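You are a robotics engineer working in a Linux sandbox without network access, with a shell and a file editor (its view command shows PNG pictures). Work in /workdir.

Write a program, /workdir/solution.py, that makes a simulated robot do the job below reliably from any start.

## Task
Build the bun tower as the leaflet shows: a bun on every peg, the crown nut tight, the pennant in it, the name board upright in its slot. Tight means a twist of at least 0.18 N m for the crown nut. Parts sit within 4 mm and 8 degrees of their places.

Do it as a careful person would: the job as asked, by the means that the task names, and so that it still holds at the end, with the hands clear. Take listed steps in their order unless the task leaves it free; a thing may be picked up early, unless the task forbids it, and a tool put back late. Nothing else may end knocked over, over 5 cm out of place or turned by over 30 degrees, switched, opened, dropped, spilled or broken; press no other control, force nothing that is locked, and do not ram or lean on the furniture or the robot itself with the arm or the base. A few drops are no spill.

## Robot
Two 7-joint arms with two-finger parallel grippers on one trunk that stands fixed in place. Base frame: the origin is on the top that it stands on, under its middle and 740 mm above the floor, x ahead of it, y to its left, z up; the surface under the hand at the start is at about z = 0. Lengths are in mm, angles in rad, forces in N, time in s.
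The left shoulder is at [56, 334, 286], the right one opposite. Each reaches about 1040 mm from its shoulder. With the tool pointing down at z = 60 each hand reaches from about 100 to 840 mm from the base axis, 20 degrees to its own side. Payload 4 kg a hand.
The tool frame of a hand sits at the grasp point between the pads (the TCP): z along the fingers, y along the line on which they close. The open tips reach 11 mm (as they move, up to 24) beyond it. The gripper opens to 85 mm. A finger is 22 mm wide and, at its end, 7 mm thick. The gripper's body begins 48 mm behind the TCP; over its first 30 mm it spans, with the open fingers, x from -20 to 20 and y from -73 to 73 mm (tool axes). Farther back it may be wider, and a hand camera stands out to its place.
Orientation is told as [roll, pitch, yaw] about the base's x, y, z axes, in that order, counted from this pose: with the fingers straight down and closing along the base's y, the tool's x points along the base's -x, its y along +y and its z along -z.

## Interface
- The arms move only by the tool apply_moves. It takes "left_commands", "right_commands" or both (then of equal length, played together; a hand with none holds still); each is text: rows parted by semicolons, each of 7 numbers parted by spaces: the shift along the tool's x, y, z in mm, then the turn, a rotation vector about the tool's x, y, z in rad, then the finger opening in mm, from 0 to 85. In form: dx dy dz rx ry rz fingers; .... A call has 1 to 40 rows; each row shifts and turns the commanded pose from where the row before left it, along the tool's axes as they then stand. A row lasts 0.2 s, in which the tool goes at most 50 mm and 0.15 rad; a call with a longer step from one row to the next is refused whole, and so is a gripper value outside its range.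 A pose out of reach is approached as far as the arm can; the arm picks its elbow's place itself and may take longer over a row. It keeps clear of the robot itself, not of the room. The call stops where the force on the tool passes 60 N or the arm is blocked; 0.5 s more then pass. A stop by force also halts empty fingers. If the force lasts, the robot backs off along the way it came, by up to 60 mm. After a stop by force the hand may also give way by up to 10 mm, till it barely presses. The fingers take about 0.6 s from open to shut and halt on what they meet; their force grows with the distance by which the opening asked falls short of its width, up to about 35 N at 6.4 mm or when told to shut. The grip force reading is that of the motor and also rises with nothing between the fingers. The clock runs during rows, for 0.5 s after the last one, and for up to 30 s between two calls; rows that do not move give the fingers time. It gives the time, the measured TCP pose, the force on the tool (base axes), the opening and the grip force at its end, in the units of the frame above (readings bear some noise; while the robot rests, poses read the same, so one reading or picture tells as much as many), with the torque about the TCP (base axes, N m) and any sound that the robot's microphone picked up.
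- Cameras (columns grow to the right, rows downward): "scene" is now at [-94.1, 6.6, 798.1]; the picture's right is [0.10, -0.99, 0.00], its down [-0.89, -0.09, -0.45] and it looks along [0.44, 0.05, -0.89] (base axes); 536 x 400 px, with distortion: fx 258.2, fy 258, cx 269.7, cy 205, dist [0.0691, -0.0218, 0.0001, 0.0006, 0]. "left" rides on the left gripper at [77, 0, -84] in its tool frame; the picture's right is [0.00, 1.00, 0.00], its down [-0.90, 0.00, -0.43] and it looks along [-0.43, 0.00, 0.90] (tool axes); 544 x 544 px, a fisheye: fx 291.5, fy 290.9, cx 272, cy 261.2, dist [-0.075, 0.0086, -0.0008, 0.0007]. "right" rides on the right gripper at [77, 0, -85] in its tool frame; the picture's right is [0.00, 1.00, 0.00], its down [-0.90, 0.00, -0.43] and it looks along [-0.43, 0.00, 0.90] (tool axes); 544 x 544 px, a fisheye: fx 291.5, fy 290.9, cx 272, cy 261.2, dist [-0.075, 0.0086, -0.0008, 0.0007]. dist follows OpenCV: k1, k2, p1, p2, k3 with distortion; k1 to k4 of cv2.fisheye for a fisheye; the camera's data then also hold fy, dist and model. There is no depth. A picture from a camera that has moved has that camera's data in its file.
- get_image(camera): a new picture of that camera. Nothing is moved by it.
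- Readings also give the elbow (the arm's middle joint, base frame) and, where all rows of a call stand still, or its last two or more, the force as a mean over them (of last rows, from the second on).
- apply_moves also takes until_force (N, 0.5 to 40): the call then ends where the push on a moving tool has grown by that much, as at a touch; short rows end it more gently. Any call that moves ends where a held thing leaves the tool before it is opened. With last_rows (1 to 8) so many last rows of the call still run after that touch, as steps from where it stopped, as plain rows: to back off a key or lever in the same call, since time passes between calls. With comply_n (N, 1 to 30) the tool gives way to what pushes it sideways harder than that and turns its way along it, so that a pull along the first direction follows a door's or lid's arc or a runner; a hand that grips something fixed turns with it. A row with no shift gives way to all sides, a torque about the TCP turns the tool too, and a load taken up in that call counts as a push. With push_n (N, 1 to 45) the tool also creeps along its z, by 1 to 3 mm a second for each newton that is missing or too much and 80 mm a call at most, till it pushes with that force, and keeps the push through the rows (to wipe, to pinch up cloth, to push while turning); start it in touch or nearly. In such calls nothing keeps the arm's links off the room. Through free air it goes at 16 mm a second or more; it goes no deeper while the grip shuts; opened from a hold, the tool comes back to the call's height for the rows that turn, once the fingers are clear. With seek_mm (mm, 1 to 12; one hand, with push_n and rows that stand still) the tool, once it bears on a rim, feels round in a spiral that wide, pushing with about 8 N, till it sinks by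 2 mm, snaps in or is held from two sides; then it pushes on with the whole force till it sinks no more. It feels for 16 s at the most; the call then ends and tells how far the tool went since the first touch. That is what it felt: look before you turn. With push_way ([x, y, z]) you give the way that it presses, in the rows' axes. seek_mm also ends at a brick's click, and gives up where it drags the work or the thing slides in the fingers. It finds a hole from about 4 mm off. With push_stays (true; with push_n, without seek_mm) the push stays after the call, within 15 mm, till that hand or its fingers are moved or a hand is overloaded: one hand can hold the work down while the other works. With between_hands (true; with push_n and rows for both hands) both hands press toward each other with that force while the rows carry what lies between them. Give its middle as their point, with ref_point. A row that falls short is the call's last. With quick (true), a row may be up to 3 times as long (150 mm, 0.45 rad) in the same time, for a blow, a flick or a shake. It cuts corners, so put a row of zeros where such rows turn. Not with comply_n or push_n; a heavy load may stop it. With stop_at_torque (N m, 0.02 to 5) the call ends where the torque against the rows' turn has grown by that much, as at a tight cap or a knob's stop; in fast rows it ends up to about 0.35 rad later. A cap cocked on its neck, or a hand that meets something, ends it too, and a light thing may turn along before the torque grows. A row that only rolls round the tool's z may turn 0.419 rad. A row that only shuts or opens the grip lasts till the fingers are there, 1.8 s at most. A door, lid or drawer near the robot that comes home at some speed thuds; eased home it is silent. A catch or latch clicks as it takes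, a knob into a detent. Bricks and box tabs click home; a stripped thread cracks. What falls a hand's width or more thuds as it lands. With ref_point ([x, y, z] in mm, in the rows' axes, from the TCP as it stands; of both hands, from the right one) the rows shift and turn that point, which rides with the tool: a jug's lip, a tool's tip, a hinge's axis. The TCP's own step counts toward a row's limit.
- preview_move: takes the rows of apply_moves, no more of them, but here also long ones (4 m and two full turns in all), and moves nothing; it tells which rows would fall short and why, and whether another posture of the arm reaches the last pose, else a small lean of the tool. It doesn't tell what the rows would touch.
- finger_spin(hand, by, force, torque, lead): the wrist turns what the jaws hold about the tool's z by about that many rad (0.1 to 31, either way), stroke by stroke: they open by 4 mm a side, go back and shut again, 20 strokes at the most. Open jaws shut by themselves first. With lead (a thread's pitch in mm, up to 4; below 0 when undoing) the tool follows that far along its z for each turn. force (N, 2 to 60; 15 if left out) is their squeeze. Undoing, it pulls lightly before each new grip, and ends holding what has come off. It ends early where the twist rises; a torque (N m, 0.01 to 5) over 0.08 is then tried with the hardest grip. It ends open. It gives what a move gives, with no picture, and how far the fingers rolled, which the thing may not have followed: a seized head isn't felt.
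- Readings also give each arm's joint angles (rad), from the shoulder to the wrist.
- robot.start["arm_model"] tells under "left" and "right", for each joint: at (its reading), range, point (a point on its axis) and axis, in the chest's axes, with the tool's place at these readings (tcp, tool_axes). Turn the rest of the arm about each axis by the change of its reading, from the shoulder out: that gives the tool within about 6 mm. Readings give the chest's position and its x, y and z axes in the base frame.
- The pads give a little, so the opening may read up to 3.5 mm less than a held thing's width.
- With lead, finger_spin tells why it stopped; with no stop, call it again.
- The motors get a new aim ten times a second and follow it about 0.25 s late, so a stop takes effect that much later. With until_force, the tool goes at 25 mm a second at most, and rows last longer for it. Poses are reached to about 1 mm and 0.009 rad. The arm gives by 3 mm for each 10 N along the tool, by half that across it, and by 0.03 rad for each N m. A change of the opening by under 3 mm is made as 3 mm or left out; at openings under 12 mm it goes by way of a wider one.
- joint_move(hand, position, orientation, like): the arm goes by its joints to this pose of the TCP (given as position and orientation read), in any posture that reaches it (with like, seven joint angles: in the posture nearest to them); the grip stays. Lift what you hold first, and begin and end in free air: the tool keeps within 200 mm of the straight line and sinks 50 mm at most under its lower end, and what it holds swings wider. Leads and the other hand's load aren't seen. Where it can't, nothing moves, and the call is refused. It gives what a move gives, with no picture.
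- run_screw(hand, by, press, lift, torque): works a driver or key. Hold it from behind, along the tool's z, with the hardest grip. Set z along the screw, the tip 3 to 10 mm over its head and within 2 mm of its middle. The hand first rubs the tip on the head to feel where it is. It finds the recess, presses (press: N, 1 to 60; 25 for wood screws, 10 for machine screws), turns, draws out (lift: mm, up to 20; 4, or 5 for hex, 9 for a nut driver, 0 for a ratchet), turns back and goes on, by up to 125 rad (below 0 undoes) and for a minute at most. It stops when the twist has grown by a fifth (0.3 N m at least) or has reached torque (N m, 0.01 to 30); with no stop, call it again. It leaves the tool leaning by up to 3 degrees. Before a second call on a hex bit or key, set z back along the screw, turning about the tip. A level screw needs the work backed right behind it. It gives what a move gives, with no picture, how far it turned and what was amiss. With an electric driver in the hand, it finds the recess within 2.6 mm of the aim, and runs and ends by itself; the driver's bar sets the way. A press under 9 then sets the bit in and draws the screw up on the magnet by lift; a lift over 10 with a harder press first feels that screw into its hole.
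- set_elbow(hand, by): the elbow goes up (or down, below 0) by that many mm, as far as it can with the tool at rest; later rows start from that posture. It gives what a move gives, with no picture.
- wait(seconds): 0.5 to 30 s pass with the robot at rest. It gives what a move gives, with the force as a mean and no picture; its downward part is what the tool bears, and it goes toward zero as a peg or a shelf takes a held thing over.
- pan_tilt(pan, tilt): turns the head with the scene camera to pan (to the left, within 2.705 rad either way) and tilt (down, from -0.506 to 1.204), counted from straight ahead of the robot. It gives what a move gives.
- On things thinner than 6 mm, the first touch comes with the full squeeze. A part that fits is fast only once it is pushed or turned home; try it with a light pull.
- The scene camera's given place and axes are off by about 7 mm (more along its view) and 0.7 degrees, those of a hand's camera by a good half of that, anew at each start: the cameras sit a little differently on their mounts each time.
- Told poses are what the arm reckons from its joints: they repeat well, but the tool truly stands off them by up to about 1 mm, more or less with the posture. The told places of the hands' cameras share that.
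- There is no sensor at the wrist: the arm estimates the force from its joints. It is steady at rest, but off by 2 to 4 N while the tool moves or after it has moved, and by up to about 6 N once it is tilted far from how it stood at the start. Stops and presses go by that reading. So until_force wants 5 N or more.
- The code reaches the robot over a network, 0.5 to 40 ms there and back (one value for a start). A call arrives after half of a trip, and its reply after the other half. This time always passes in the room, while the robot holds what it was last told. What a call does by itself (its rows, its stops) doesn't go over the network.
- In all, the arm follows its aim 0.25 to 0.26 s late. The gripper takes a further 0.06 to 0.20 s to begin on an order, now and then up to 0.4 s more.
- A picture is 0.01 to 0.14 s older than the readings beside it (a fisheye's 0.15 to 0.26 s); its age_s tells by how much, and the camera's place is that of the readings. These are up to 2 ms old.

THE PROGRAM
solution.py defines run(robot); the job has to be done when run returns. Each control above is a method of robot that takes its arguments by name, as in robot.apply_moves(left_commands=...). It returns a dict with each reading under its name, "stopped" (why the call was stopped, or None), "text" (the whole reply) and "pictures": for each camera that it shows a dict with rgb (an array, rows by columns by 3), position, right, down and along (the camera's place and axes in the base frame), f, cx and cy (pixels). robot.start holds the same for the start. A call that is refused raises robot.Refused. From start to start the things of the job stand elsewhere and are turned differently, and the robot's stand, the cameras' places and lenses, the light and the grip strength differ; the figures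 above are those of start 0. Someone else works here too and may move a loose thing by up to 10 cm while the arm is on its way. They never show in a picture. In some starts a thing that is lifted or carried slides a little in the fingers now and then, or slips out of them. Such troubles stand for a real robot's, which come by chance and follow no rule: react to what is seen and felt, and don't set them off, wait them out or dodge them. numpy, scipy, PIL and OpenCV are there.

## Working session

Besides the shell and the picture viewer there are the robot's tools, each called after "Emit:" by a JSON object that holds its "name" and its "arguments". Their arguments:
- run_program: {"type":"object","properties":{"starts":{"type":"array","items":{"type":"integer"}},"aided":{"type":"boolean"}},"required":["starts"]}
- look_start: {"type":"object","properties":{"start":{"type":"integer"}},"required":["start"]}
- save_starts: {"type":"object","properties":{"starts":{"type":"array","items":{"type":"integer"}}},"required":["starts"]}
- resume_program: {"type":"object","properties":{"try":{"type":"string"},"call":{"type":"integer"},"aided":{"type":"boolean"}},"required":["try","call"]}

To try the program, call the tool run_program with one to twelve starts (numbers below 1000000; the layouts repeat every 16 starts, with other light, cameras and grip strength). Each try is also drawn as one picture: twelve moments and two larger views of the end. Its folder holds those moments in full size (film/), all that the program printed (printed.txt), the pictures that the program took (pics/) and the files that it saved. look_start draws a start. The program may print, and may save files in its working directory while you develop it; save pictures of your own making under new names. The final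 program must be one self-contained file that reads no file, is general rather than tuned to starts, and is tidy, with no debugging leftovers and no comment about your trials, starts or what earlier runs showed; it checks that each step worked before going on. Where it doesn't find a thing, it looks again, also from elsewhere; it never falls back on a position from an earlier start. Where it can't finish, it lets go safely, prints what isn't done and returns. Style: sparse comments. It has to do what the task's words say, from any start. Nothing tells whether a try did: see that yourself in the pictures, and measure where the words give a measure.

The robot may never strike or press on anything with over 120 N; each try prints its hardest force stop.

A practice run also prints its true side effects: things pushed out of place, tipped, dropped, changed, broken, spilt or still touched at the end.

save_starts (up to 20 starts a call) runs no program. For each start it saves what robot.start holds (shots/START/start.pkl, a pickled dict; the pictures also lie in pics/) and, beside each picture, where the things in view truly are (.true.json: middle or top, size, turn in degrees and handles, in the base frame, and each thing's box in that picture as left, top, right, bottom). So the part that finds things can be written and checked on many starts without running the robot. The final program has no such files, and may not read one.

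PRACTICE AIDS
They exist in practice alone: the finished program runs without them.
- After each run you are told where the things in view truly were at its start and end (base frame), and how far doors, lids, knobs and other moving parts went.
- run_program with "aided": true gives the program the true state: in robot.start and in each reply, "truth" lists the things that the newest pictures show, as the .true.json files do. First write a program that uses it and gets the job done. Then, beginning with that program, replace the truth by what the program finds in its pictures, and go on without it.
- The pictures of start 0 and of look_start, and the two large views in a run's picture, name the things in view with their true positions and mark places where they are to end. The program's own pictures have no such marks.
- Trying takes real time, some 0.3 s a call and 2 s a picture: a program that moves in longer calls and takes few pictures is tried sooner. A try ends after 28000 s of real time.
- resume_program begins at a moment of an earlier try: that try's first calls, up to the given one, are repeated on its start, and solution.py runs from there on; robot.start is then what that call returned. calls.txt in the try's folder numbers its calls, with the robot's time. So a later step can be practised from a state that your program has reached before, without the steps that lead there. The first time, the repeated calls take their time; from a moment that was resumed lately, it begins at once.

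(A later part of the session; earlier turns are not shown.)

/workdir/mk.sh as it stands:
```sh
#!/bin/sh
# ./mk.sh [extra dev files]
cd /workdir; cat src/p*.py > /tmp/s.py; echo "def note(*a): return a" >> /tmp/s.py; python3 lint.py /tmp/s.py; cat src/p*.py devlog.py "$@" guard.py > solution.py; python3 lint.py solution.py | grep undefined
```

```bash
cd /workdir && cat src/p1_vision.py src/p3_parts.py src/p4_find.py
```

```text
class View:
    """One picture with its camera; colours are scaled so that the table's wood reads (1, 1, 1)."""

    def __init__(self, picture, mount=np.zeros(6)):
        axes = np.array([picture[k] for k in ("right", "down", "along")], float).T
        self.told = np.array(picture["position"], float), Rotation.from_matrix(axes).as_matrix()
        position, axes = self.told
        self.position, self.axes = position + axes @ mount[:3], axes @ turned(mount[3:] / 1000)
        self.picture = picture
        self.focal = np.array([picture["f"], picture.get("fy", picture["f"])])
        self.centre = np.array([picture["cx"], picture["cy"]])
        self.fisheye = picture.get("model") == "fisheye"
        dist = list(picture.get("dist", [0, 0, 0, 0]))
        self.poly = (dist[:4] if self.fisheye else dist[:2])[::-1] + [1.0]
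        rgb = cv2.GaussianBlur(np.asarray(picture["rgb"], np.float32), (0, 0), 0.6)
        r, g, b = cv2.split(rgb + 4)
        woody = (r > 70) & (r > 1.08 * g) & (r < 1.5 * g) & (r > 1.45 * b) & (r < 2.3 * b)
        wood = np.median(rgb[woody], axis=0) if woody.sum() > 500 else (185, 152, 110)
        self.colour = rgb / np.float32(wood)
        r, g, b = cv2.split(self.colour)
        self.light = (r + g + b) / 3
        pairs = {"red": (r, g), "gold": (g, b), "green": (g, r), "white": (b, r), "pink": (np.minimum(r, b), g)}
        self.field = {name: 2 * (more - less) / (more + less + 0.2) for name, (more, less) in pairs.items()}
        self.field["light"] = np.log(self.light + 0.15)
        self.field["dark"] = -self.field["light"]
        self.field["blue"] = np.log(b + 0.5)
        u, v = np.log((r + 0.03) / (g + 0.03)), np.log((g + 0.03) / (b + 0.03))
        lit = self.light > 0.2
        tests = {"wood": (abs(u) < 0.12) & (u + v > -0.17) & (u + v < 0.35) & (self.light > 0.5),
                 "red": (u - 0.6 * v > 0.2) & (v > -0.5) & lit,
                 "gold": (v > 0.22) & (abs(u) < 0.4) & lit,
                 "brass": (v > 0.5) & (abs(u) < 0.5) & lit,
                 "green": (u < -0.27) & (v > -0.2) & lit,
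                 "white": (v < -0.06) & (u + v < -0.15) & (u > -0.3) & (self.light > 0.55),
                 "pink": (u > 0.4) & (v < -0.5) & lit,
                 "dark": self.light < 0.36}
        self.mask = {name: np.float32(test) for name, test in tests.items()}
        self.mask["bright"], self.mask["blue"] = self.light, self.field["blue"]
        unlettered = cv2.morphologyEx(self.light, cv2.MORPH_OPEN, np.ones((7, 7), np.uint8))
        grey = np.minimum(3.5 * self.field["white"], 1.1) * (self.light < 0.8)
        self.mask["slate"] = self.field["slate"] = np.maximum(-np.log(np.minimum(unlettered, 0.7) + 0.1), grey)
        self.mask["olive"] = np.float32((v > 0.25) & (u < 0.17) & (u > -0.3) & (unlettered < 0.33))
        glare = 4 * (self.light - ndimage.median_filter(self.light[::4, ::4], 25).repeat(4, 0).repeat(4, 1) - 0.15)
        self.field["shine"] = np.maximum(self.field["gold"], np.minimum(glare, 0.8))

    def project(self, points):
        q = (np.asarray(points, float) - self.position) @ self.axes
        side = np.hypot(q[..., 0], q[..., 1]) + 1e-9
        off = np.minimum(np.arctan2(side, q[..., 2]), 1.5 if self.fisheye else 1.1)
        t = off if self.fisheye else np.tan(off)
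        return q[..., :2] * (t * np.polyval(self.poly, t * t) / side)[..., None] * self.focal + self.centre

    def pixel_size(self, point):
        return np.linalg.norm(point - self.position) / self.focal[0]

    def read(self, image, pixels):
        pixels = np.asarray(pixels, np.float32)
        flat = pixels.reshape(-1, pixels.shape[-2] if pixels.ndim > 1 else 1, 2)
        values = cv2.remap(image, flat, None, cv2.INTER_LINEAR)
        return values.reshape(pixels.shape[:-1] + image.shape[2:])

    def at(self, image, points):
        return self.read(image, self.project(points))

    def share(self, name, points):
        return self.at(self.mask[name], points).mean(axis=-1)


def circle(radius, z, count=72):
    a = headings(count)
    return np.c_[radius * np.cos(a), radius * np.sin(a), np.full(count, float(z))]


def lathe(*profile):
    return np.vstack([circle(radius, z) for radius, z in profile])


def box(*ticks):
    return np.array(list(itertools.product(*ticks)), float)


def outline(view, points, pose):
    """Evenly spaced points on the silhouette of a convex body, and their outward normals in the picture."""
    world = pose.carry(points)
    sight = unit(world.mean(axis=0) - view.position)
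    across = unit(np.cross(view.axes[:, 1], sight))
    q = (world - view.position) @ np.array([across, np.cross(sight, across), sight]).T
    hull = cv2.convexHull(np.float32(q[:, :2] / np.maximum(q[:, 2:], 1) * 1000), returnPoints=False)[:, 0]
    hull = np.append(hull, hull[0])
    run = np.r_[0, np.cumsum(np.linalg.norm(np.diff(view.project(world[hull]), axis=0), axis=1))]
    steps = np.linspace(0, run[-1], int(np.clip(run[-1] / 2.5, 24, 200)), endpoint=False)

    def along(shift):
        return np.stack([np.interp((steps + shift) % run[-1], run, points[hull, k]) for k in range(3)], 1)

    tangent = view.project(pose.carry(along(1.5))) - view.project(pose.carry(along(-1.5)))
    return along(0), unit(tangent[:, ::-1] * (1, -1))


# kind "step": the field is higher inside the silhouette than outside; "line": it peaks on it
Contour = namedtuple("Contour", "points field kind least keep", defaults=("step", 0.1, None))


def find_edges(view, contour, pose, reach):
    points, normals = outline(view, contour.points, pose)
    if contour.keep:
        kept = contour.keep(points)
        points, normals = points[kept], normals[kept]
    if not len(points):
        return points, normals, np.zeros((0, 2)), np.zeros(0, bool)
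    pixels = view.project(pose.carry(points))
    offsets = np.arange(-reach - 4, reach + 4.1, 0.5)
    probes = pixels[:, None] + normals[:, None] * offsets[:, None]
    profile = view.read(view.field[contour.field], probes)
    if contour.kind == "step":
        strength = -6.4 * ndimage.gaussian_filter1d(profile, 1.6, axis=1, order=1)
        change = ndimage.gaussian_filter1d(view.read(view.colour, probes), 1.4, axis=1, order=1)
        sharp = np.linalg.norm(change, axis=2) * (strength > 0)
    else:
        sharp = ndimage.gaussian_filter1d(profile, 1.2, axis=1)
        strength = sharp - np.maximum(np.roll(sharp, 5, axis=1), np.roll(sharp, -5, axis=1))
    if contour.kind == "step" and contour.field not in ("dark", "slate"):
        strength *= ndimage.minimum_filter1d(view.read(view.light, probes), 9, axis=1) > 0.13
    best = np.argmax((strength * np.exp(-0.5 * (offsets / (1.2 * reach)) ** 2))[:, 7:-7], axis=1) + 7
    rows = np.arange(len(best))
    good = strength[rows, best] > contour.least
    for _ in range(3):
        best += np.argmax([sharp[rows, best + k] for k in (-1, 0, 1)], axis=0) - 1
    before, peak, after = (sharp[rows, best + k] for k in (-1, 0, 1))
    shift = offsets[best] + 0.25 * np.clip((before - after) / np.minimum(before - 2 * peak + after, -1e-6), -1, 1)
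    return points, normals, pixels + normals * shift[:, None], good


def fit(view, contours, pose, slack=(20, 20, 0, 0, 0, 0), axes=np.eye(3), pivot=0.0, reach=6.0):
    """Pull a body's contours onto the picture; gives its pose and the share of the contours that match.

    slack: how far the body may shift along the axes, and turn about them at its height `pivot`."""
    slack = np.array(slack, float)
    free = np.flatnonzero(slack)

    def placed(x):
        move = np.zeros(6)
        move[free] = x[:-1] * slack[free]
        rotation = turned(axes @ move[3:]) @ pose.rotation
        return Pose(pose.position + axes @ move[:3] + pivot * (pose.rotation - rotation)[:, 2], rotation)

    x = np.zeros(len(free) + 1)
    first = max(reach / view.pixel_size(pose.position), 2.0)
    for span in (first, max(first / 2, 2.0), max(first / 4, 2.0), 2.0):
        found = [find_edges(view, contour, placed(x), span) for contour in contours]
        points, normals, edges, good = (np.concatenate(part) for part in zip(*found))
        if good.sum() < 6:
            return pose, 0.0

        def misses(x):
            blur = 0.15 * x[-1]
            return ((view.project(placed(x).carry(points)) - edges) * normals).sum(axis=1) + blur

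        miss = misses(x)
        slope = np.stack([(misses(x + 1e-3 * step) - miss) * 1e3 for step in np.eye(len(x))], 1)
        step = np.zeros(len(x))
        for scale in np.geomspace(span, max(span / 5, 0.7), 8):
            weight = good / (1 + ((miss + slope @ step) / scale) ** 2) ** 2
            step = -np.linalg.solve(slope.T * weight @ slope + np.eye(len(x)), slope.T * weight @ miss + x)
        x = x + step
    return placed(x), float(np.mean(good & (abs(misses(x)) < 1.0)))
# A part's own frame has its origin in the middle of its underside and z up.
# body: upright cylinders (x, y, radius, top). entry: how far it slides onto its seat.
# turns: how many headings are alike, of the FACINGS that are tried. patch: a colour and points that show it.
# sides: from how many facings it can be gripped. part, lie: for a fallen part, its usual kind and how that lies.
FACINGS = 24
Kind = namedtuple("Kind", "name contours body grips opening entry turns patch sides part lie",
                  defaults=(FACINGS, None, Pose.upright((0, 0, 0))))
# The pads meet the part at `height`, `depth` from their ends, and stay above `floor`.
Grip = namedtuple("Grip", "lean height width depth floor")
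Deck = namedtuple("Deck", "kind colour radius seat face pegs circle first")
Seat = namedtuple("Seat", "kind deck pose peg", defaults=(None,))


def grips(leans, *shape):
    return [Grip(lean, *shape) for lean in leans]


def peg_places(count, radius):
    return circle(radius, 0, count)


def disc_body(radius, face, sleeve, count, pegs):
    return [(0, 0, radius, face), (0, 0, 11, sleeve)] + [(x, y, 3, face + 12) for x, y, _ in peg_places(count, pegs)]


STAMP_HEIGHT = 28.8
STAMP = Contour(circle(11.5, STAMP_HEIGHT), "red", least=0.08)
BUN = Kind("bun", [Contour(circle(10.75, STAMP_HEIGHT), "red", "line", 0.08)], [(0, 0, 22.5, 20), (0, 0, 16, 31)],
           grips((0, -0.25, 0.25, -0.45, 0.45, 0.6), 9, 44.3, 5, 2.8), 62, 12, FACINGS, ("white", circle(16, 24)))
BASE = Kind("base", [Contour(lathe((92, 0), (92, 23), (91, 24)), "red")],
            disc_body(93, 24, 70, 5, 64.5) + [(0, 0, 4, 184)] + [(-105, y, 10, 20) for y in range(-32, 33, 16)],
            [], 0, 0, 1, ("red", circle(86, 24)))
WIDE = Kind("wide tier", [Contour(lathe((76, 0), (76, 6)), "gold")], disc_body(76, 6, 52, 4, 52),
            grips((0.45, -0.45, 0.6), 39, 22, 12, 15), 48, 114, 4, ("gold", circle(66, 6)))
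SMALL = Kind("small tier", [Contour(lathe((64, 0), (64, 6)), "green")], disc_body(64, 6, 52, 3, 40),
             grips((0, 0.25, -0.25, 0.45, -0.45), 39, 22, 12, 15), 48, 62, 3, ("green", circle(55, 6)))
NUT_TOP = [Contour(circle(5, 32), "dark"), Contour(lathe((9, 20), (9, 32)), "shine", keep=lambda p: p[:, 2] > 31.9)]
NUT = Kind("crown nut", NUT_TOP + [Contour(lathe((13.6, 0), (13.6, 12)), "gold", keep=lambda p: p[:, 2] < 0.1)],
           [(0, 0, 14.5, 32)], grips((0,), 8, 26.8, 5, 3) + grips((0.3, -0.3, 0.5, 0.65), 25, 18, 7, 16),
           50, 4, FACINGS, ("gold", circle(8, 22)))
FLAG = np.array([(2.8, 0, 26), (2.8, 0, 54), (46, 0, 40)])
CLOTH = np.array([(8, 0, 34), (8, 0, 40), (8, 0, 46), (16, 0, 36), (16, 0, 44), (24, 0, 40), (32, 0, 40)])
KNOB = lathe((3, 55), (6.5, 59), (6.5, 68), (4.3, 72))
PENNANT = Kind("pennant", [Contour(FLAG, "pink", least=0.2), Contour(KNOB, "gold")],
               [(0, 0, 7, 72), (18, 0, 6, 49), (38, 0, 8, 44)], grips((0, 0.25, -0.25), 63.5, 12.9, 8, 55),
               36, 18, 1, ("pink", CLOTH))
SLAB = box((-2.3, 2.3), (-35, 35), (0, 44))
BOARD_EDGE = Contour(SLAB, "slate", least=0.2, keep=lambda p: p[:, 2] > 16)
BOARD = Kind("name board", [Contour(box([-2.3], (-33.5, 33.5), (12.7, 42)), "light", "line", 0.05),
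                            Contour(SLAB, "slate", least=0.2, keep=lambda p: p[:, 2] > 43.9)],
             [(0, y, 8, 44) for y in range(-27, 28, 18)], grips((0.2, 0.1, 0.35, 0, 0.5), 34, 70, 9, 19),
             85, 12, 2, ("olive", box([-2], np.linspace(-22, 22, 15), np.linspace(24, 37, 5))), 2)
SLOT = [Contour(box((-8, 8), (-39.3, 39.3), (0, 20)), "red", keep=lambda p: p[:, 0] < 7),
        Contour(box((-3.3, 1.8), (-35.2, 35.2), [20]), "dark", least=0.15)]
SLOT_PLACE = Pose.upright((-105, 0, 0))

DECKS = [Deck(BASE, "red", 92, 0, 24, 5, 64.5, 0), Deck(WIDE, "gold", 76, 70, 6, 4, 52, np.pi / 4),
         Deck(SMALL, "green", 64, 122, 6, 3, 40, 0)]
TIERS = {deck.kind.name: deck for deck in DECKS[1:]}
NUT_TIGHT, THREAD, PITCH, TWIST = 174.0, 7.5, 1.25, 0.3
PENNANT_IN_RACK, BOARD_IN_RACK = 7.0, 8.0


def fallen(part, contours, patch, tilt, middle, width, leans, sides=2, spin=0.0):
    """A part on its side or head, its top toward x, as a kind whose origin lies under the place to grip it."""
    rotation = turned((0, tilt, 0)) @ turned(UP * spin)
    hull = np.vstack([contour.points for contour in contours])
    lie = Pose(-middle * rotation[:, 2] * (1, 1, 0) - UP * min(hull @ rotation[2]), rotation)
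    centre, radius = cv2.minEnclosingCircle(np.float32(lie.carry(hull)[:, :2]))
    return Kind(part.name, [contour._replace(points=lie.carry(contour.points)) for contour in contours],
                [(*centre, radius, lie.carry(hull)[:, 2].max())], grips(leans, lie.carry(middle * UP)[2], width, 7, 0.6),
                part.opening, 0, 1, (patch[0], lie.carry(patch[1])), sides, part, lie)


DOME = Contour(lathe((20.3, 0), (22.8, 6), (22.1, 13), (18.7, 21), (15, 25.5), (10.7, 28.8), (4, 31)), "blue", least=0.06)
COLLAR = Contour(lathe((13.8, 0), (13.8, 13)), "shine")
NUT_SIDES = [COLLAR._replace(keep=lambda p: p[:, 0] < -11.1),
             Contour(lathe((9, 18), (9, 32)), "shine", keep=lambda p: p[:, 0] > -5.9)]
POLE = Contour(lathe((2.5, 0), (2.5, 26)), "gold", least=0.06)
BOARD_FACE = [BOARD.contours[0], Contour(SLAB, "slate", least=0.2)]
FALLEN = [
    fallen(BUN, [DOME, Contour(circle(4.2, 1.5), "dark")], ("white", circle(13, 0)), np.pi, 7, 44.3,
           (-1.38, -1.25, 0, -0.4, 0.4, -0.8), FACINGS),
    fallen(BUN, [DOME], ("white", circle(11, 14)), 2.04, 8, 44.3, (-1.2, -0.8, -0.4, 0, 0.3)),
    fallen(NUT, NUT_SIDES, ("brass", lathe((6, 6), (3, 24))), np.pi / 2, 24, 18, (-1.1, -0.75, 0.4, 0, -0.4)),
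    fallen(NUT, [COLLAR, Contour(circle(5, 0), "dark")], ("brass", circle(9, 4)), np.pi, 6, 26.8, (-1.38, 0, -0.4), FACINGS),
    fallen(BOARD, BOARD_FACE, ("slate", box([-2], range(-28, 29, 8), (8, 22, 36))), np.pi / 2, 33, 70,
           (-1.1, -0.9, -0.75, 0, -0.4)),
    *(fallen(PENNANT, [*PENNANT.contours, POLE], PENNANT.patch, 1.505, 63.5, 12.9, (-1.1, -0.9, -0.7, 0, -0.4), spin=spin)
      for spin in (-1.47, 1.47)),
    *(fallen(tier, [*tier.contours, Contour(circle(4.8, 52), "dark")], tier.patch, tilt, 39, 22, (0, 0.3, -0.3), FACINGS)
      for tier in (WIDE, SMALL) for tilt in (0.13, 0.3))]


def leaflet():
    """The seats in the order of building, in the frame of the base, whose x points away from the slot."""
    for level, deck in enumerate(DECKS):
        pose = Pose.upright(UP * deck.seat, deck.first)
        if level:
            yield Seat(deck.kind, level - 1, pose)
        for peg, place in enumerate(peg_places(deck.pegs, deck.circle)):
            yield Seat(BUN, level, pose @ Pose.upright(place + UP * deck.face), peg)
    yield Seat(NUT, 2, Pose.upright(UP * (NUT_TIGHT + THREAD)))
    yield Seat(PENNANT, 2, Pose.upright(UP * (NUT_TIGHT + 14), -np.pi / 2))
    yield Seat(BOARD, 0, SLOT_PLACE.raised(8))


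Sighting = namedtuple("Sighting", "kind pose score")
SLIDE_AND_TURN = (8, 8, 0, 0, 0, 0.15)


def top_view(view, z, cell):
    """A grid of places at height z under the camera, and where each of them is in the picture."""
    half = np.clip(1.3 * (view.position[2] - z) + 60, 200, 500)
    ticks = np.arange(-half, half, cell)
    grid = np.stack(np.meshgrid(view.position[0] + ticks, view.position[1] + ticks, z, indexing="ij"), -1)[:, :, 0]
    return grid, view.project(grid)


def ring_mean(image, inner, outer, cell):
    ticks = cell * np.arange(-(outer // cell) - 1, outer // cell + 2)
    radius = np.hypot(*np.meshgrid(ticks, ticks))
    kernel = np.clip(0.5 + np.minimum(radius - (inner or -cell), outer - radius) / cell, 0, 1)
    return cv2.filter2D(image, -1, np.float32(kernel / kernel.sum()))


def peaks(score, grid, least, spacing, most=30):
    """The best local maxima of a score, as places on the table."""
    size = 2 * int(spacing / (grid[1, 0, 0] - grid[0, 0, 0])) + 1
    found = (score > least) & (score == ndimage.maximum_filter(score, size))
    places = []
    for place in grid[found][np.argsort(-score[found])][:300] * (1, 1, 0):
        if len(places) < most and all(apart(place, other) > spacing for other in places):
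            places.append(place)
    return places


def blobs(view, colour, z, inside, outside, least, cell, most=30):
    grid, pixels = top_view(view, z, cell)
    image = view.read(view.mask[colour], pixels)
    score = ring_mean(image, *inside, cell) - ring_mean(image, *outside, cell)
    return peaks(score, grid, least, inside[1] + 8, most)


def best_match(view, probes, place, spread=0, cell=3, yaws=np.linspace(-np.pi, np.pi, 48, endpoint=False)):
    """The upright pose near a place at which probes (colour, weight, points) score highest."""
    ticks = np.arange(-spread, spread + 1, cell)
    places = place + box(ticks, ticks, [0])
    rotations = Rotation.from_rotvec(np.outer(yaws, UP)).as_matrix()
    score = sum(weight * view.share(colour, places[:, None, None] + points @ rotations.transpose(0, 2, 1))
                for colour, weight, points in probes)
    which, yaw = np.unravel_index(np.argmax(score), score.shape)
    return Pose(places[which], rotations[yaw]), score.max()


def find_buns(view, z=0.0):
    grid, pixels = top_view(view, z + STAMP_HEIGHT, 1.5)
    red, white = view.read(view.field["red"], pixels), view.read(view.mask["white"], pixels)
    score = (ring_mean(red, 0, 11.5, 1.5) - ring_mean(red, 13, 16, 1.5)) * (ring_mean(white, 13, 17, 1.5) > 0.55)
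    for place in (peak + UP * z for peak in peaks(score, grid, 0.06, 20, 60)):
        dough, around = (view.at(view.field["white"], ring + place) for ring in (circle(15, 25), circle(34, 12)))
        if (view.share("white", circle(17, 22) + place) > 0.65 and np.mean(around > np.median(dough) - 0.08) < 0.25
                and 0.02 < view.share("red", lathe((3, 30), (7, 30), (10.7, 29)) + place) < 0.8):
            contours = BUN.contours if view.pixel_size(place) < 0.9 else [STAMP]
            pose, share = fit(view, contours, Pose.upright(place), (3, 3, 0, 0, 0, 0), reach=2)
            if share > 0.5:
                yield Sighting(BUN, pose, share)


def peg_turn(view, deck, pose, span, taken=()):
    """The turn, of up to `span`, that lays a deck's bare pegs on those in the picture; None if they don't show."""
    turns = np.arange(-span, span, 0.006)
    angles = turns[:, None] + [2 * np.pi * peg / deck.pegs for peg in range(deck.pegs) if peg not in taken]
    feet = deck.circle * np.stack([np.cos(angles), np.sin(angles), 0 * angles], -1)
    middle = pose.carry(feet[:, :, None] + np.outer(deck.face + np.array([2.5, 6, 9.5]), UP))
    aside = unit(np.cross(middle - view.position, pose.rotation[:, 2]))
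    left, *peg, right = (view.at(view.colour, middle + aside * by) for by in (-5.5, -2, 0, 2, 5.5))

    def unlike(a, b):
        return np.linalg.norm(a - b, axis=-1) / (np.linalg.norm(a + b, axis=-1) + 0.3)

    ridge = np.mean([np.minimum(unlike(part, left), unlike(part, right)) for part in peg], axis=0)
    flanks = [view.at(view.mask[deck.colour], middle + aside * by) for by in (-6, 6)]
    likely = np.minimum(*flanks) * (1 - view.at(view.mask["white"], middle))
    score = (likely * np.clip(ridge - 0.7 * unlike(left, right), 0, 0.15)).mean(axis=2).sum(axis=1)
    score = ndimage.gaussian_filter1d(score, 3)
    top = np.clip(score - 0.6 * score.max(), 0, None) * (abs(turns - turns[np.argmax(score)]) < 5 / deck.circle)
    return np.average(turns, weights=top) if score.max() > 0.025 else None


def deck_turn(view, deck, pose, taken):
    """How far a deck is turned from a pose, by its bare pegs and by the buns on the others."""
    turns = [peg_turn(view, deck, pose, 0.2, taken)] if len(taken) < deck.pegs else []
    for place in peg_places(deck.pegs, deck.circle)[taken]:
        bun, share = fit(view, BUN.contours, pose @ Pose.upright(place + UP * deck.face), (5, 5, 0, 0, 0, 0), reach=5)
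        seen = pose.inverse().carry(bun.position)
        if share > 0.55 and abs(np.hypot(*seen[:2]) - deck.circle) < 2.5:
            turns.append(wrap(bearing(seen) - bearing(place)))
    return np.median([turn for turn in turns if turn is not None] or [0.0])


def find_discs(view, deck, lift=0.0, least=0.4):
    rims = (15, deck.radius - 6), (deck.radius + 12, deck.radius + 26)
    for place in blobs(view, deck.colour, lift + deck.face, *rims, least, 4, 2):
        pose, share = fit(view, deck.kind.contours, Pose.upright(place + UP * lift), reach=12)
        if share > least + 0.05:
            yield pose, share


def find_tier(view, deck):
    for pose, share in find_discs(view, deck):
        turn = peg_turn(view, deck, pose, np.pi / deck.pegs + 0.1)
        if turn is not None:
            yield Sighting(deck.kind, pose.spun(turn), share)


def face_slot(view, place):
    """The base at a place, turned so that its slot lies where the picture has it, and how well that matches."""
    probes = [("red", 1, box((-110, -100), np.linspace(-36, 36, 9), [19])),
              ("red", -1, box((-110, -100), (-58, -50, 50, 58), [10])), ("red", -1, box([-128], (-30, 0, 30), [0]))]
    return best_match(view, probes, place, yaws=np.linspace(-np.pi, np.pi, 180))


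def find_base(view):
    for pose, share in find_discs(view, DECKS[0]):
        pose, score = face_slot(view, pose.position)
        turn = peg_turn(view, DECKS[0], pose, 0.15)
        if turn is not None and score > 0.45:
            yield Sighting(BASE, pose.spun(turn), share * score)


def find_nuts(view):
    foot, around, rim, bore = circle(11, 4, 16), circle(18, 0, 16), circle(7, 32, 12), circle(2, 32, 6)
    probes = [("brass", 1, foot), ("brass", -1, around), ("bright", 1, rim), ("bright", -1, bore), ("wood", -0.5, rim)]
    for place in blobs(view, "brass", 14, (0, 11), (25, 35), 0.35, 2, 6):
        pose, _ = best_match(view, probes, place, 12, 1, [0])
        pose, share = fit(view, NUT.contours, pose, (3, 3, 0, 0, 0, 0), reach=2.5)
        hollow = view.share("bright", pose.carry(bore)) < 0.7 * view.share("bright", pose.carry(rim))
        alone = view.share("wood", pose.carry(circle(26, 0))) > 0.35 and view.share("brass", pose.carry(around)) < 0.4
        warm = view.share("brass", pose.carry(foot)) > 0.35 and view.at(view.field["red"], pose.carry(foot)).mean() > -0.06
        if share > 0.66 and hollow and alone and warm:
            yield Sighting(NUT, pose, share)


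def find_pennants(view):
    probes = [("pink", 1, CLOTH), ("brass", 1, circle(3, 65, 6)), ("brass", -0.5, circle(13, 65, 8))]
    for place in blobs(view, "pink", PENNANT_IN_RACK + 40, (0, 10), (35, 45), 0.08, 2, 2):
        pose, score = best_match(view, probes, place + UP * PENNANT_IN_RACK, 27)
        if score > 1.0:
            pose, share = fit(view, PENNANT.contours, pose, SLIDE_AND_TURN, reach=4)
            if share > 0.4:
                yield Sighting(PENNANT, pose, share)


def find_boards(view):
    along, up = np.linspace(-31, 31, 7), (24, 32, 40)
    face, lettering = box([-2], along, up + (43,)), BOARD.patch[1]
    sides = [box([0], [-38.5], up), box([0], [38.5], up), box([3], along, [47])]
    probes = [("slate", 3, face), ("olive", 1, lettering[::4])] + [("slate", -1, side) for side in sides]
    for place in blobs(view, "olive", 33, (0, 12), (48, 60), 0.2, 2.5, 8):
        facing_away = bearing(place - view.position) + np.linspace(-1.2, 1.2, 27)
        pose, _ = best_match(view, probes, place + UP * BOARD_IN_RACK, 18, 2, facing_away)
        if view.share("wood", pose.carry(box((-9, -14), along, [-BOARD_IN_RACK]))) > 0.6:
            pose, _ = best_match(view, probes, place, 18, 2, facing_away)
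        pose, share = fit(view, [BOARD_EDGE], pose, SLIDE_AND_TURN, reach=4)
        contrast = sorted(view.share("slate", pose.carry(face)) - view.share("slate", pose.carry(side)) for side in sides)
        face_on = unit(pose.position + 30 * UP - view.position) @ pose.rotation[:, 0] > 0.3
        lettered = view.share("olive", pose.carry(lettering)) > 0.4 and view.share("gold", pose.carry(lettering)) > 0.1
        if share > 0.65 and face_on and lettered and contrast[0] > 0.15 and contrast[1] > 0.35:
            yield Sighting(BOARD, pose, share)


def rough_match(view, kind, pose):
    """How well a kind's outline stands out of the picture, at the best of a few shifts from a pose."""
    ticks = np.linspace(-0.3, 0.3, 7) * min(kind.body[0][2], 42)
    shifts, strengths = box(ticks, ticks, [0]), []
    for contour in (contour for contour in kind.contours if contour.kind == "step"):
        points, normals = outline(view, contour.points, pose)
        if len(points):
            pixels = view.project(pose.carry(points) + shifts[:, None])
            step = normals * 2.5 / view.pixel_size(pose.position)
            inside, outside = (view.read(view.field[contour.field], pixels + side * step) for side in (-1, 1))
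            strengths.append(np.clip((inside - outside) / (3 * contour.least), -1, 1).mean(axis=1))
    strength = np.mean(strengths, axis=0)
    return Sighting(kind, pose.shifted(shifts[np.argmax(strength)]), strength.max())


def fit_fallen(view, kind, pose):
    """A fallen part near a pose; it is taken to rest on something only where lying flat fits worse."""
    flat, flat_share = fit(view, kind.contours, pose, (6, 6, 0, 0, 0, 0.2), reach=2 + kind.body[0][2] / 7)
    tipped, share = fit(view, kind.contours, flat, (3, 3, 0, 0.1, 0.1, 0.1), pivot=kind.grips[0].height, reach=4)
    pose = tipped if share > flat_share + 0.1 else flat
    shares = [fit(view, [contour], pose, (0.2, 0.2, 0, 0, 0, 0), reach=1)[1] for contour in kind.contours]
    return Sighting(kind, pose, np.mean(shares + [0.5] * (len(shares) < 2)))


def find_fallen(view, part, z, plausible):
    kinds = [kind for kind in FALLEN if kind.part is part]
    (colour, patch), radius = kinds[0].patch, kinds[0].body[0][2]
    inside, outside = (0, np.linalg.norm(patch.std(axis=0))), (radius + 12, radius + 20)
    for place in blobs(view, colour.replace("white", "blue"), z + patch[:, 2].mean(), inside, outside, 0.15, 2):
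        if plausible(place + UP * z) and view.pixel_size(place) < 1.4:
            tries = []
            for kind in kinds:
                centred = Pose.upright(kind.patch[1].mean(axis=0) * (-1, -1, 0))
                rough = [rough_match(view, kind, Pose.upright(place + UP * z, yaw) @ centred) for yaw in headings(24)]
                tries += [fit_fallen(view, kind, start.pose) for start in sorted(rough, key=lambda s: -s.score)[:3]]
            best = max(tries, key=lambda sighting: sighting.score)
            if best.score > 0.62:
                yield best


def sits_at(view, kind, pose):
    """Whether a part's outline shows where it would if the part stood at a pose."""
    play = 0.1 * (kind is PENNANT)
    seen, share = fit(view, kind.contours, pose, (3, 3, 0, play, play, play), reach=4)
    note("sits", seen.position - pose.position, round(share, 2))
    return share > 0.5 and apart(seen.position, pose.position) < 3


def sightings(view):
    return itertools.chain(find_buns(view), find_base(view), find_tier(view, DECKS[1]), find_tier(view, DECKS[2]),
                           find_nuts(view), find_pennants(view), find_boards(view))


def mount_error(marks):
    """How a hand's camera really sits, from the rays along which it saw things that stayed put."""
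    which, place, axes, ray, z, blur = map(np.array, zip(*marks))
    which = np.unique(which, return_inverse=True)[1]

    def misses(mount):
        origin = place + axes @ mount[:3]
        way = np.einsum("nij,nj->ni", axes, ray @ turned(mount[3:] / 1000).T)
        seen = (origin + way * ((z - origin[:, 2]) / way[:, 2])[:, None])[:, :2]
        mean = np.stack([np.bincount(which, c / blur ** 2) / np.bincount(which, blur ** -2) for c in seen.T], 1)
        return np.r_[((seen - mean[which]) / blur[:, None]).ravel(), mount / (5, 5, 10, 8, 8, 8)]

    rough = least_squares(misses, np.zeros(6), loss="soft_l1", f_scale=3).x
    return least_squares(misses, rough, loss="cauchy", f_scale=2).x
```

```bash
cd /workdir && cat devlog.py guard.py; cat sm.py | head -60
```

```text
import time as _time
_LOG = open('log.txt', 'w', buffering=1)
np.set_printoptions(precision=1, suppress=True, linewidth=200)
def log(*a): print(*a, file=_LOG)
_move = Arm.move
def _logged(self, *poses, **k):
    ok = _move(self, *poses, **k)
    goal = poses[-1] if poses else self.aim
    std = ('position','orientation','force','moment','finger_gap','finger_force','joint angles','elbow','mean force')
    ex = [l for l in self.reply['text'].split('\n') if not l.startswith(tuple(a+'_'+b+':' for a in('left','right') for b in std)+('chest','head','t:','left joints','right joints','truth'))]
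    e = np.array(self.reply[self.name+'_elbow'])
    log(f"  {self.reply['t']:.0f}", self.name[0], goal.position, 'err', self.pose.position-goal.position, (rotation_vector(self.pose.rotation@goal.rotation.T)*1000).round().astype(int),
        'F', self.force, 'g', self.gap, 'q %.1f %.1f %.1f' % tuple(self.reply[self.name+'_joint angles'][i] for i in (2, 5, 6)), 'SEEK' if 'seek_mm' in k else '', ' | '.join(l.replace('the force on the tool changed by as much as was asked','TOUCH@').split('@')[0][:200] for l in ex))
    return ok
Arm.move = _logged
def note(*a): log(*[np.round(x,1) if isinstance(x,np.ndarray) else x for x in a])
def print(*a, **k):
    import builtins
    builtins.print(*a, **k)
    if not k: builtins.print('##', *a, file=_LOG)
_look = Builder.look
def _lk(self, arm):
    v = _look(self, arm)
    log('  look', arm.name[0], arm.mount, ' '.join(f'{t.kind.name[:3]}({t.pose.position[0]:.1f},{t.pose.position[1]:.1f})' for t in self.table.things if t.picture is v.picture and t.kind is not BUN), sum(t.kind is BUN for t in self.table.things))
    return v
Builder.look = _lk
_run = run
def run(robot):
    import resource
    _run(robot)
    log('mem', resource.getrusage(resource.RUSAGE_SELF).ru_maxrss // 1000, 'cpu', round(_time.process_time()))


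_run2 = run
def run(robot):
    import traceback, builtins
    try: _run2(robot)
    except Exception as e:
        log(traceback.format_exc()); builtins.print('CRASH', repr(e)[:150], [f.lineno for f in traceback.extract_tb(e.__traceback__)][-3:])
"""short summary of a run's log: python3 sm.py runs/NNN_start*"""
import sys,re,numpy as np
def nums(s): return np.array(re.findall(r'-?\d+\.?\d*(?:e-?\d+)?',s),float)
for d in sys.argv[1:]:
    out=[];cur=''
    for l in open(d+'/log.txt'):
        if l.startswith('take'):
            m=re.match(r'take (\w\w\w).*\] (\w)\w+ (\S+) \S+ (\S+)',l); out.append(cur); cur=f'{m[1]}:{m[2]}{m[3] if m[3]!="0" else ""}'+('F'+l.split()[-1] if 'FALLEN' in l else '')
        elif l.startswith('in hand'):
            v=nums(l)
            if np.linalg.norm(v[:3])>1.2 or np.linalg.norm(v[3:6])>30 or v[6]<.5: cur+=f' H({v[0]:.1f},{v[1]:.1f},{v[2]:.1f}|{v[3]:.0f},{v[4]:.0f},{v[5]:.0f}|{v[6]})'
        elif l.startswith('CREEP'): cur+=' CREEP'
        elif l.startswith('unwind'): cur+=' UNWIND'
        elif l.startswith('T?'): cur+=' T?'
        elif l.startswith('down'): cur+=' DOWN'+('-lying' if 'lying' in l else '')
        elif 'DROPPED' in l: cur+=' DROP'
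        elif l.startswith('left'): cur+=' %.0f'%nums(l)[0] if abs(nums(l)[0])>1.5 else ' .'
        elif 'SEEK' in l: cur+=' S'
        elif l.startswith('square') and abs(nums(l)[0])>2: cur+=' q%.0f'%nums(l)[0]
        elif l.startswith('tier turn'): cur+=' t'+l.split()[-1]
        elif l.startswith('spin'): cur+=' sp%.0f'%nums(l)[2]
        elif l.startswith('confirm'):
            if nums(l)[0]<0.5: cur+=' c%.2f'%nums(l)[0]
        elif l.startswith('sits'):
            v=nums(l)
            if np.linalg.norm(v[:2])>2 or v[3]<.5: cur+=f' C({v[0]},{v[1]}|{v[3]})'
        elif l.startswith('##'): cur+=' <'+l.split(': ')[-1].strip()[:26]+'>'
    print(d.split('/')[-1],' | '.join(out+[cur]))
```

```bash
cd /workdir && ./mk.sh && tail -5 solution.py && ls runs | tail -8
```

```text
unused globals []
long lines [] lines 1633
```

Emit:
{"name": "run_program", "arguments": {"starts": [69,63,57,49,50,52]}}

```text
start 69: the program ran to its end; ended at 1220 s after 436 calls; force stops 0; side effects: none; picture: runs/027_start69/film.png
truly, at the start (base frame, mm): bun tower base middle [335.0, -268.0, 92.0], turned -85.0 degrees; wide tower tier middle [108.0, -504.0, 26.0], turned -83.0 degrees; small tower tier middle [410.0, -611.0, 26.0], turned 176.0 degrees; model bun middle [123.0, -251.0, 16.0], turned -18.0 degrees; model bun middle [108.0, 84.0, 16.0], turned 81.0 degrees; model bun middle [328.0, -31.0, 16.0], turned -1.0 degrees; model bun middle [31.0, -121.0, 16.0], turned 126.0 degrees; model bun middle [251.0, -422.0, 16.0], turned 101.0 degrees; model bun middle [338.0, 79.0, 16.0], turned -57.0 degrees; model bun middle [509.0, 27.0, 16.0], turned -61.0 degrees; model bun middle [431.0, 113.0, 16.0], turned -58.0 degrees; model bun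 middle [301.0, -124.0, 16.0], turned 139.0 degrees; model bun middle [181.0, -86.0, 16.0], turned 37.0 degrees; model bun middle [435.0, 21.0, 16.0], turned 29.0 degrees; model bun middle [439.0, -62.0, 16.0], turned 174.0 degrees; pennant middle [354.0, -508.0, 43.0], turned -26.0 degrees
truly, at the end (base frame, mm): bun tower base middle [335.0, -268.0, 92.0], turned -85.0 degrees; wide tower tier middle [345.0, -267.0, 96.0], turned 5.0 degrees; small tower tier middle [345.0, -267.0, 148.0], turned -85.0 degrees; model bun middle [290.0, -233.0, 40.0], turned 91.0 degrees; model bun middle [322.0, -234.0, 143.0], turned -35.0 degrees; model bun middle [370.0, -326.0, 40.0], turned -115.0 degrees; model bun middle [390.0, -21.0, 16.0], turned -90.0 degrees; model bun middle [361.0, -205.0, 40.0], turned 134.0 degrees; model bun middle [384.0, -300.0, 92.0], turned -96.0 degrees; model bun middle [312.0, -307.0, 92.0], turned 2.0 degrees; model bun middle [384.0, -262.0, 144.0], turned -64.0 degrees; model bun middle [408.0, -262.0, 40.0], turned 115.0 degrees; model bun middle [377.0, -228.0, 92.0], turned 28.0 degrees; model bun middle [306.0, -234.0, 92.0], turned -12.0 degrees; model bun middle [296.0, -309.0, 40.0], turned 134.0 degrees; pennant middle [354.0, -508.0, 43.0], turned -26.0 degrees
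bun: it is not where it was
bun: the left arm stopped on its way
bun: it fell from the fingers
bun: the fingers did not close on it
bun: the fingers did not close on it
bun: the fingers did not close on it
bun: the fingers did not close on it
bun: it is not where it was
bun: no way to take it was seen
bun: it has to be taken another way
bun: it has to be taken another way
bun: the left arm stopped on its way
bun: the left arm stopped on its way
bun: the left arm stopped on its way
bun: the left arm stopped on its way
bun: the fingers did not close on it
bun: the left arm stopped on its way
bun: the fingers did not close on it
bun: the right arm stopped on its way
bun: the right arm stopped on its way
bun: the left arm stopped on its way
bun: the left arm stopped on its way
bun: the left arm stopped on its way
bun: the left arm stopped on its way
bun: the left arm stopped on its way
bun: the left arm stopped on its way
Not done: the bun could not be seated. Not on the tower: 1 x bun, 1 x crown nut, 1 x pennant, 1 x name board

start 63: the program ran to its end; ended at 892 s after 339 calls; force stops 0; side effects: none; picture: runs/027_start63/film.png
truly, at the start (base frame, mm): bun tower base middle [273.0, -572.0, 92.0], turned -90.0 degrees; wide tower tier middle [43.0, -778.0, 26.0], turned 4.0 degrees; small tower tier middle [291.0, -926.0, 26.0], turned -16.0 degrees; model bun middle [36.0, -579.0, 16.0], turned -157.0 degrees; model bun middle [5.0, -156.0, 16.0], turned -37.0 degrees; model bun middle [443.0, -318.0, 16.0], turned 77.0 degrees; model bun middle [456.0, -200.0, 16.0], turned 7.0 degrees; model bun middle [164.0, -404.0, 16.0], turned -24.0 degrees; model bun middle [307.0, -389.0, 16.0], turned 89.0 degrees; model bun middle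 [205.0, -264.0, 16.0], turned -50.0 degrees; model bun middle [170.0, -177.0, 16.0], turned -118.0 degrees; model bun middle [236.0, -83.0, 16.0], turned 86.0 degrees; model bun middle [341.0, -122.0, 16.0], turned -54.0 degrees; model bun middle [4.0, -498.0, 16.0], turned 139.0 degrees; model bun middle [315.0, -310.0, 16.0], turned -148.0 degrees; pennant middle [290.0, -807.0, 43.0], turned 16.0 degrees
truly, at the end (base frame, mm): bun tower base middle [271.0, -568.0, 92.0], turned -90.0 degrees; wide tower tier middle [282.0, -569.0, 96.0], turned 0.0 degrees; small tower tier middle [282.0, -568.0, 148.0], turned 31.0 degrees; model bun middle [230.0, -606.0, 40.0], turned 173.0 degrees; model bun middle [262.0, -534.0, 144.0], turned -140.0 degrees; model bun middle [318.0, -533.0, 92.0], turned 74.0 degrees; model bun middle [245.0, -606.0, 92.0], turned -96.0 degrees; model bun middle [346.0, -568.0, 40.0], turned 37.0 degrees; model bun middle [301.0, -507.0, 40.0], turned 158.0 degrees; model bun middle [246.0, -534.0, 92.0], turned 130.0 degrees; model bun middle [262.0, -603.0, 144.0], turned 61.0 degrees; model bun middle [322.0, -567.0, 144.0], turned 22.0 degrees; model bun middle [318.0, -605.0, 92.0], turned -147.0 degrees; model bun middle [302.0, -629.0, 40.0], turned 170.0 degrees; model bun middle [230.0, -531.0, 40.0], turned 31.0 degrees; pennant middle [282.0, -591.0, 223.0], turned -89.0 degrees
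bun: it is not where it was
bun: it is not where it was
bun: it did not go in
bun: it did not go in
bun: the right arm stopped on its way
bun: the right arm stopped on its way
The bun tower is built.

start 57: the program ran to its end; ended at 933 s after 341 calls; force stops 0; side effects: none; picture: runs/027_start57/film.png
truly, at the start (base frame, mm): bun tower base middle [374.0, -291.0, 92.0], turned -94.0 degrees; wide tower tier middle [83.0, -549.0, 26.0], turned 47.0 degrees; small tower tier middle [464.0, -673.0, 26.0], turned -155.0 degrees; model bun middle [174.0, -164.0, 16.0], turned 135.0 degrees; model bun middle [305.0, -106.0, 16.0], turned -2.0 degrees; model bun middle [120.0, 128.0, 16.0], turned -81.0 degrees; model bun middle [211.0, 116.0, 16.0], turned -117.0 degrees; model bun middle [348.0, 180.0, 16.0], turned -130.0 degrees; model bun middle [343.0, 33.0, 16.0], turned -164.0 degrees; model bun middle [434.0, -60.0, 16.0], turned -60.0 degrees; model bun middle [215.0, 194.0, 16.0], turned -162.0 degrees; model bun middle [580.0, 41.0, 16.0], turned -130.0 degrees; model bun middle [126.0, -44.0, 16.0], turned -26.0 degrees; model bun middle [213.0, -71.0, 16.0], turned 52.0 degrees; model bun middle [494.0, 87.0, 16.0], turned 66.0 degrees; pennant middle [369.0, -533.0, 43.0], turned -25.0 degrees
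truly, at the end (base frame, mm): bun tower base middle [374.0, -291.0, 92.0], turned -94.0 degrees; wide tower tier middle [385.0, -292.0, 96.0], turned -3.0 degrees; small tower tier middle [385.0, -292.0, 148.0], turned -93.0 degrees; model bun middle [401.0, -354.0, 40.0], turned 39.0 degrees; model bun middle [409.0, -233.0, 40.0], turned -5.0 degrees; model bun middle [363.0, -325.0, 144.0], turned -86.0 degrees; model bun middle [419.0, -331.0, 92.0], turned 148.0 degrees; model bun middle [425.0, -294.0, 144.0], turned -28.0 degrees; model bun middle [335.0, -251.0, 40.0], turned 42.0 degrees; model bun middle [331.0, -327.0, 40.0], turned -48.0 degrees; model bun middle [367.0, -256.0, 144.0], turned 121.0 degrees; model bun middle [351.0, -254.0, 92.0], turned -150.0 degrees; model bun middle [424.0, -258.0, 92.0], turned 45.0 degrees; model bun middle [448.0, -295.0, 40.0], turned -76.0 degrees; model bun middle [347.0, -326.0, 92.0], turned 17.0 degrees; pennant middle [383.0, -314.0, 224.0], turned -94.0 degrees
bun: it is not where it was
bun: it is not where it was
bun: its seat is not where it was
bun: it is not where it was
bun: it has to be taken another way
The bun tower is built.

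start 49: the program ran to its end; ended at 1206 s after 415 calls; force stops 0; side effects: none; picture: runs/027_start49/film.png
truly, at the start (base frame, mm): bun tower base middle [303.0, -227.0, 92.0], turned -101.0 degrees; wide tower tier middle [265.0, -438.0, 26.0], turned -96.0 degrees; small tower tier middle [477.0, -587.0, 26.0], turned 9.0 degrees; model bun middle [197.0, -40.0, 16.0], turned 100.0 degrees; model bun middle [393.0, 101.0, 16.0], turned 59.0 degrees; model bun middle [128.0, -146.0, 16.0], turned 100.0 degrees; model bun middle [73.0, 160.0, 16.0], turned 138.0 degrees; model bun middle [311.0, 37.0, 16.0], turned 112.0 degrees; model bun middle [464.0, 5.0, 16.0], turned 113.0 degrees; model bun middle [575.0, 49.0, 16.0], turned -71.0 degrees; model bun middle [144.0, 71.0, 16.0], turned -20.0 degrees; model bun middle [454.0, -77.0, 16.0], turned -25.0 degrees; model bun middle [431.0, 202.0, 16.0], turned 60.0 degrees; model bun middle [229.0, 116.0, 16.0], turned -44.0 degrees; model bun middle [299.0, 278.0, 16.0], turned -90.0 degrees; pennant middle [445.0, -479.0, 43.0], turned 3.0 degrees
truly, at the end (base frame, mm): bun tower base middle [301.0, -227.0, 92.0], turned -103.0 degrees; wide tower tier middle [311.0, -230.0, 96.0], turned -12.0 degrees; small tower tier middle [312.0, -229.0, 148.0], turned 19.0 degrees; model bun middle [269.0, -181.0, 40.0], turned -17.0 degrees; model bun middle [354.0, -202.0, 92.0], turned 123.0 degrees; model bun middle [373.0, -244.0, 40.0], turned 121.0 degrees; model bun middle [299.0, -191.0, 144.0], turned 156.0 degrees; model bun middle [253.0, -255.0, 40.0], turned 39.0 degrees; model bun middle [318.0, -293.0, 40.0], turned 97.0 degrees; model bun middle [339.0,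 -273.0, 92.0], turned 88.0 degrees; model bun middle [283.0, -187.0, 92.0], turned -17.0 degrees; model bun middle [344.0, -175.0, 40.0], turned -37.0 degrees; model bun middle [352.0, -237.0, 144.0], turned 96.0 degrees; model bun middle [268.0, -258.0, 92.0], turned -102.0 degrees; model bun middle [286.0, -259.0, 144.0], turned 35.0 degrees; pennant middle [306.0, -251.0, 224.0], turned -103.0 degrees
The bun tower is built.

start 50: the program ran to its end; ended at 966 s after 338 calls; force stops 0; side effects: none; picture: runs/027_start50/film.png
truly, at the start (base frame, mm): bun tower base middle [317.0, -116.0, 92.0], turned -88.0 degrees; wide tower tier middle [334.0, -316.0, 26.0], turned -81.0 degrees; small tower tier middle [327.0, -490.0, 26.0], turned -98.0 degrees; model bun middle [301.0, 243.0, 16.0], turned 177.0 degrees; model bun middle [262.0, 104.0, 16.0], turned 84.0 degrees; model bun middle [400.0, 333.0, 16.0], turned -91.0 degrees; model bun middle [211.0, 294.0, 16.0], turned -25.0 degrees; model bun middle [463.0, 35.0, 16.0], turned -2.0 degrees; model bun middle [582.0, 252.0, 16.0], turned 159.0 degrees; model bun middle [120.0, 169.0, 16.0], turned -100.0 degrees; model bun middle [390.0, 238.0, 16.0], turned -85.0 degrees; model bun middle [452.0, 114.0, 16.0], turned 25.0 degrees; model bun middle [186.0, 33.0, 16.0], turned -51.0 degrees; model bun middle [365.0, 119.0, 16.0], turned 42.0 degrees; model bun middle [323.0, 344.0, 16.0], turned -87.0 degrees; pennant middle [500.0, -345.0, 43.0], turned 10.0 degrees
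truly, at the end (base frame, mm): bun tower base middle [318.0, -117.0, 92.0], turned -88.0 degrees; wide tower tier middle [328.0, -117.0, 96.0], turned -89.0 degrees; small tower tier middle [327.0, -117.0, 148.0], turned 32.0 degrees; model bun middle [292.0, -82.0, 92.0], turned -123.0 degrees; model bun middle [275.0, -81.0, 40.0], turned -64.0 degrees; model bun middle [306.0, -83.0, 144.0], turned -177.0 degrees; model bun middle [365.0, -152.0, 92.0], turned -8.0 degrees; model bun middle [392.0, -115.0, 40.0], turned 15.0 degrees; model bun middle [367.0, -116.0, 144.0], turned 161.0 degrees; model bun middle [364.0, -80.0, 92.0], turned 95.0 degrees; model bun middle [293.0, -154.0, 92.0], turned -113.0 degrees; model bun middle [349.0, -177.0, 40.0], turned -19.0 degrees; model bun middle [345.0, -55.0, 40.0], turned -7.0 degrees; model bun middle [278.0, -157.0, 40.0], turned -30.0 degrees; model bun middle [309.0, -152.0, 144.0], turned 34.0 degrees; pennant middle [327.0, -139.0, 224.0], turned -91.0 degrees
bun: it is not where it was
The bun tower is built.

start 52: the program ran to its end; ended at 1019 s after 371 calls; force stops 0; side effects: none; picture: runs/027_start52/film.png
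truly, at the start (base frame, mm): bun tower base middle [369.0, -50.0, 92.0], turned -85.0 degrees; wide tower tier middle [249.0, -285.0, 26.0], turned -22.0 degrees; small tower tier middle [552.0, -391.0, 26.0], turned 27.0 degrees; model bun middle [406.0, 220.0, 16.0], turned -6.0 degrees; model bun middle [328.0, 301.0, 16.0], turned -150.0 degrees; model bun middle [271.0, 390.0, 16.0], turned -106.0 degrees; model bun middle [310.0, 207.0, 16.0], turned -175.0 degrees; model bun middle [164.0, -48.0, 16.0], turned 175.0 degrees; model bun middle [168.0, 53.0, 16.0], turned 177.0 degrees; model bun middle [455.0, 128.0, 16.0], turned -35.0 degrees; model bun middle [498.0, 245.0, 16.0], turned 87.0 degrees; model bun middle [319.0, 104.0, 16.0], turned 144.0 degrees; model bun middle [186.0, 175.0, 16.0], turned -176.0 degrees; model bun middle [631.0, 280.0, 16.0], turned -71.0 degrees; model bun middle [166.0, 256.0, 16.0], turned -101.0 degrees; pennant middle [552.0, -278.0, 43.0], turned 3.0 degrees
truly, at the end (base frame, mm): bun tower base middle [369.0, -51.0, 92.0], turned -85.0 degrees; wide tower tier middle [379.0, -50.0, 96.0], turned 6.0 degrees; small tower tier middle [379.0, -50.0, 148.0], turned 35.0 degrees; model bun middle [411.0, -11.0, 92.0], turned -77.0 degrees; model bun middle [419.0, -83.0, 92.0], turned 114.0 degrees; model bun middle [362.0, -86.0, 144.0], turned -116.0 degrees; model bun middle [404.0, -109.0, 40.0], turned 160.0 degrees; model bun middle [330.0, -92.0, 40.0], turned 150.0 degrees; model bun middle [325.0, -16.0, 40.0], turned 75.0 degrees; model bun middle [394.0, 12.0, 40.0], turned -45.0 degrees; model bun middle [347.0, -90.0, 92.0], turned -14.0 degrees; model bun middle [443.0, -45.0, 40.0], turned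 -137.0 degrees; model bun middle [339.0, -19.0, 92.0], turned -155.0 degrees; model bun middle [356.0, -17.0, 144.0], turned 97.0 degrees; model bun middle [419.0, -47.0, 144.0], turned 115.0 degrees; pennant middle [380.0, -71.0, 225.0], turned -86.0 degrees
bun: it is not where it was
The bun tower is built.
```

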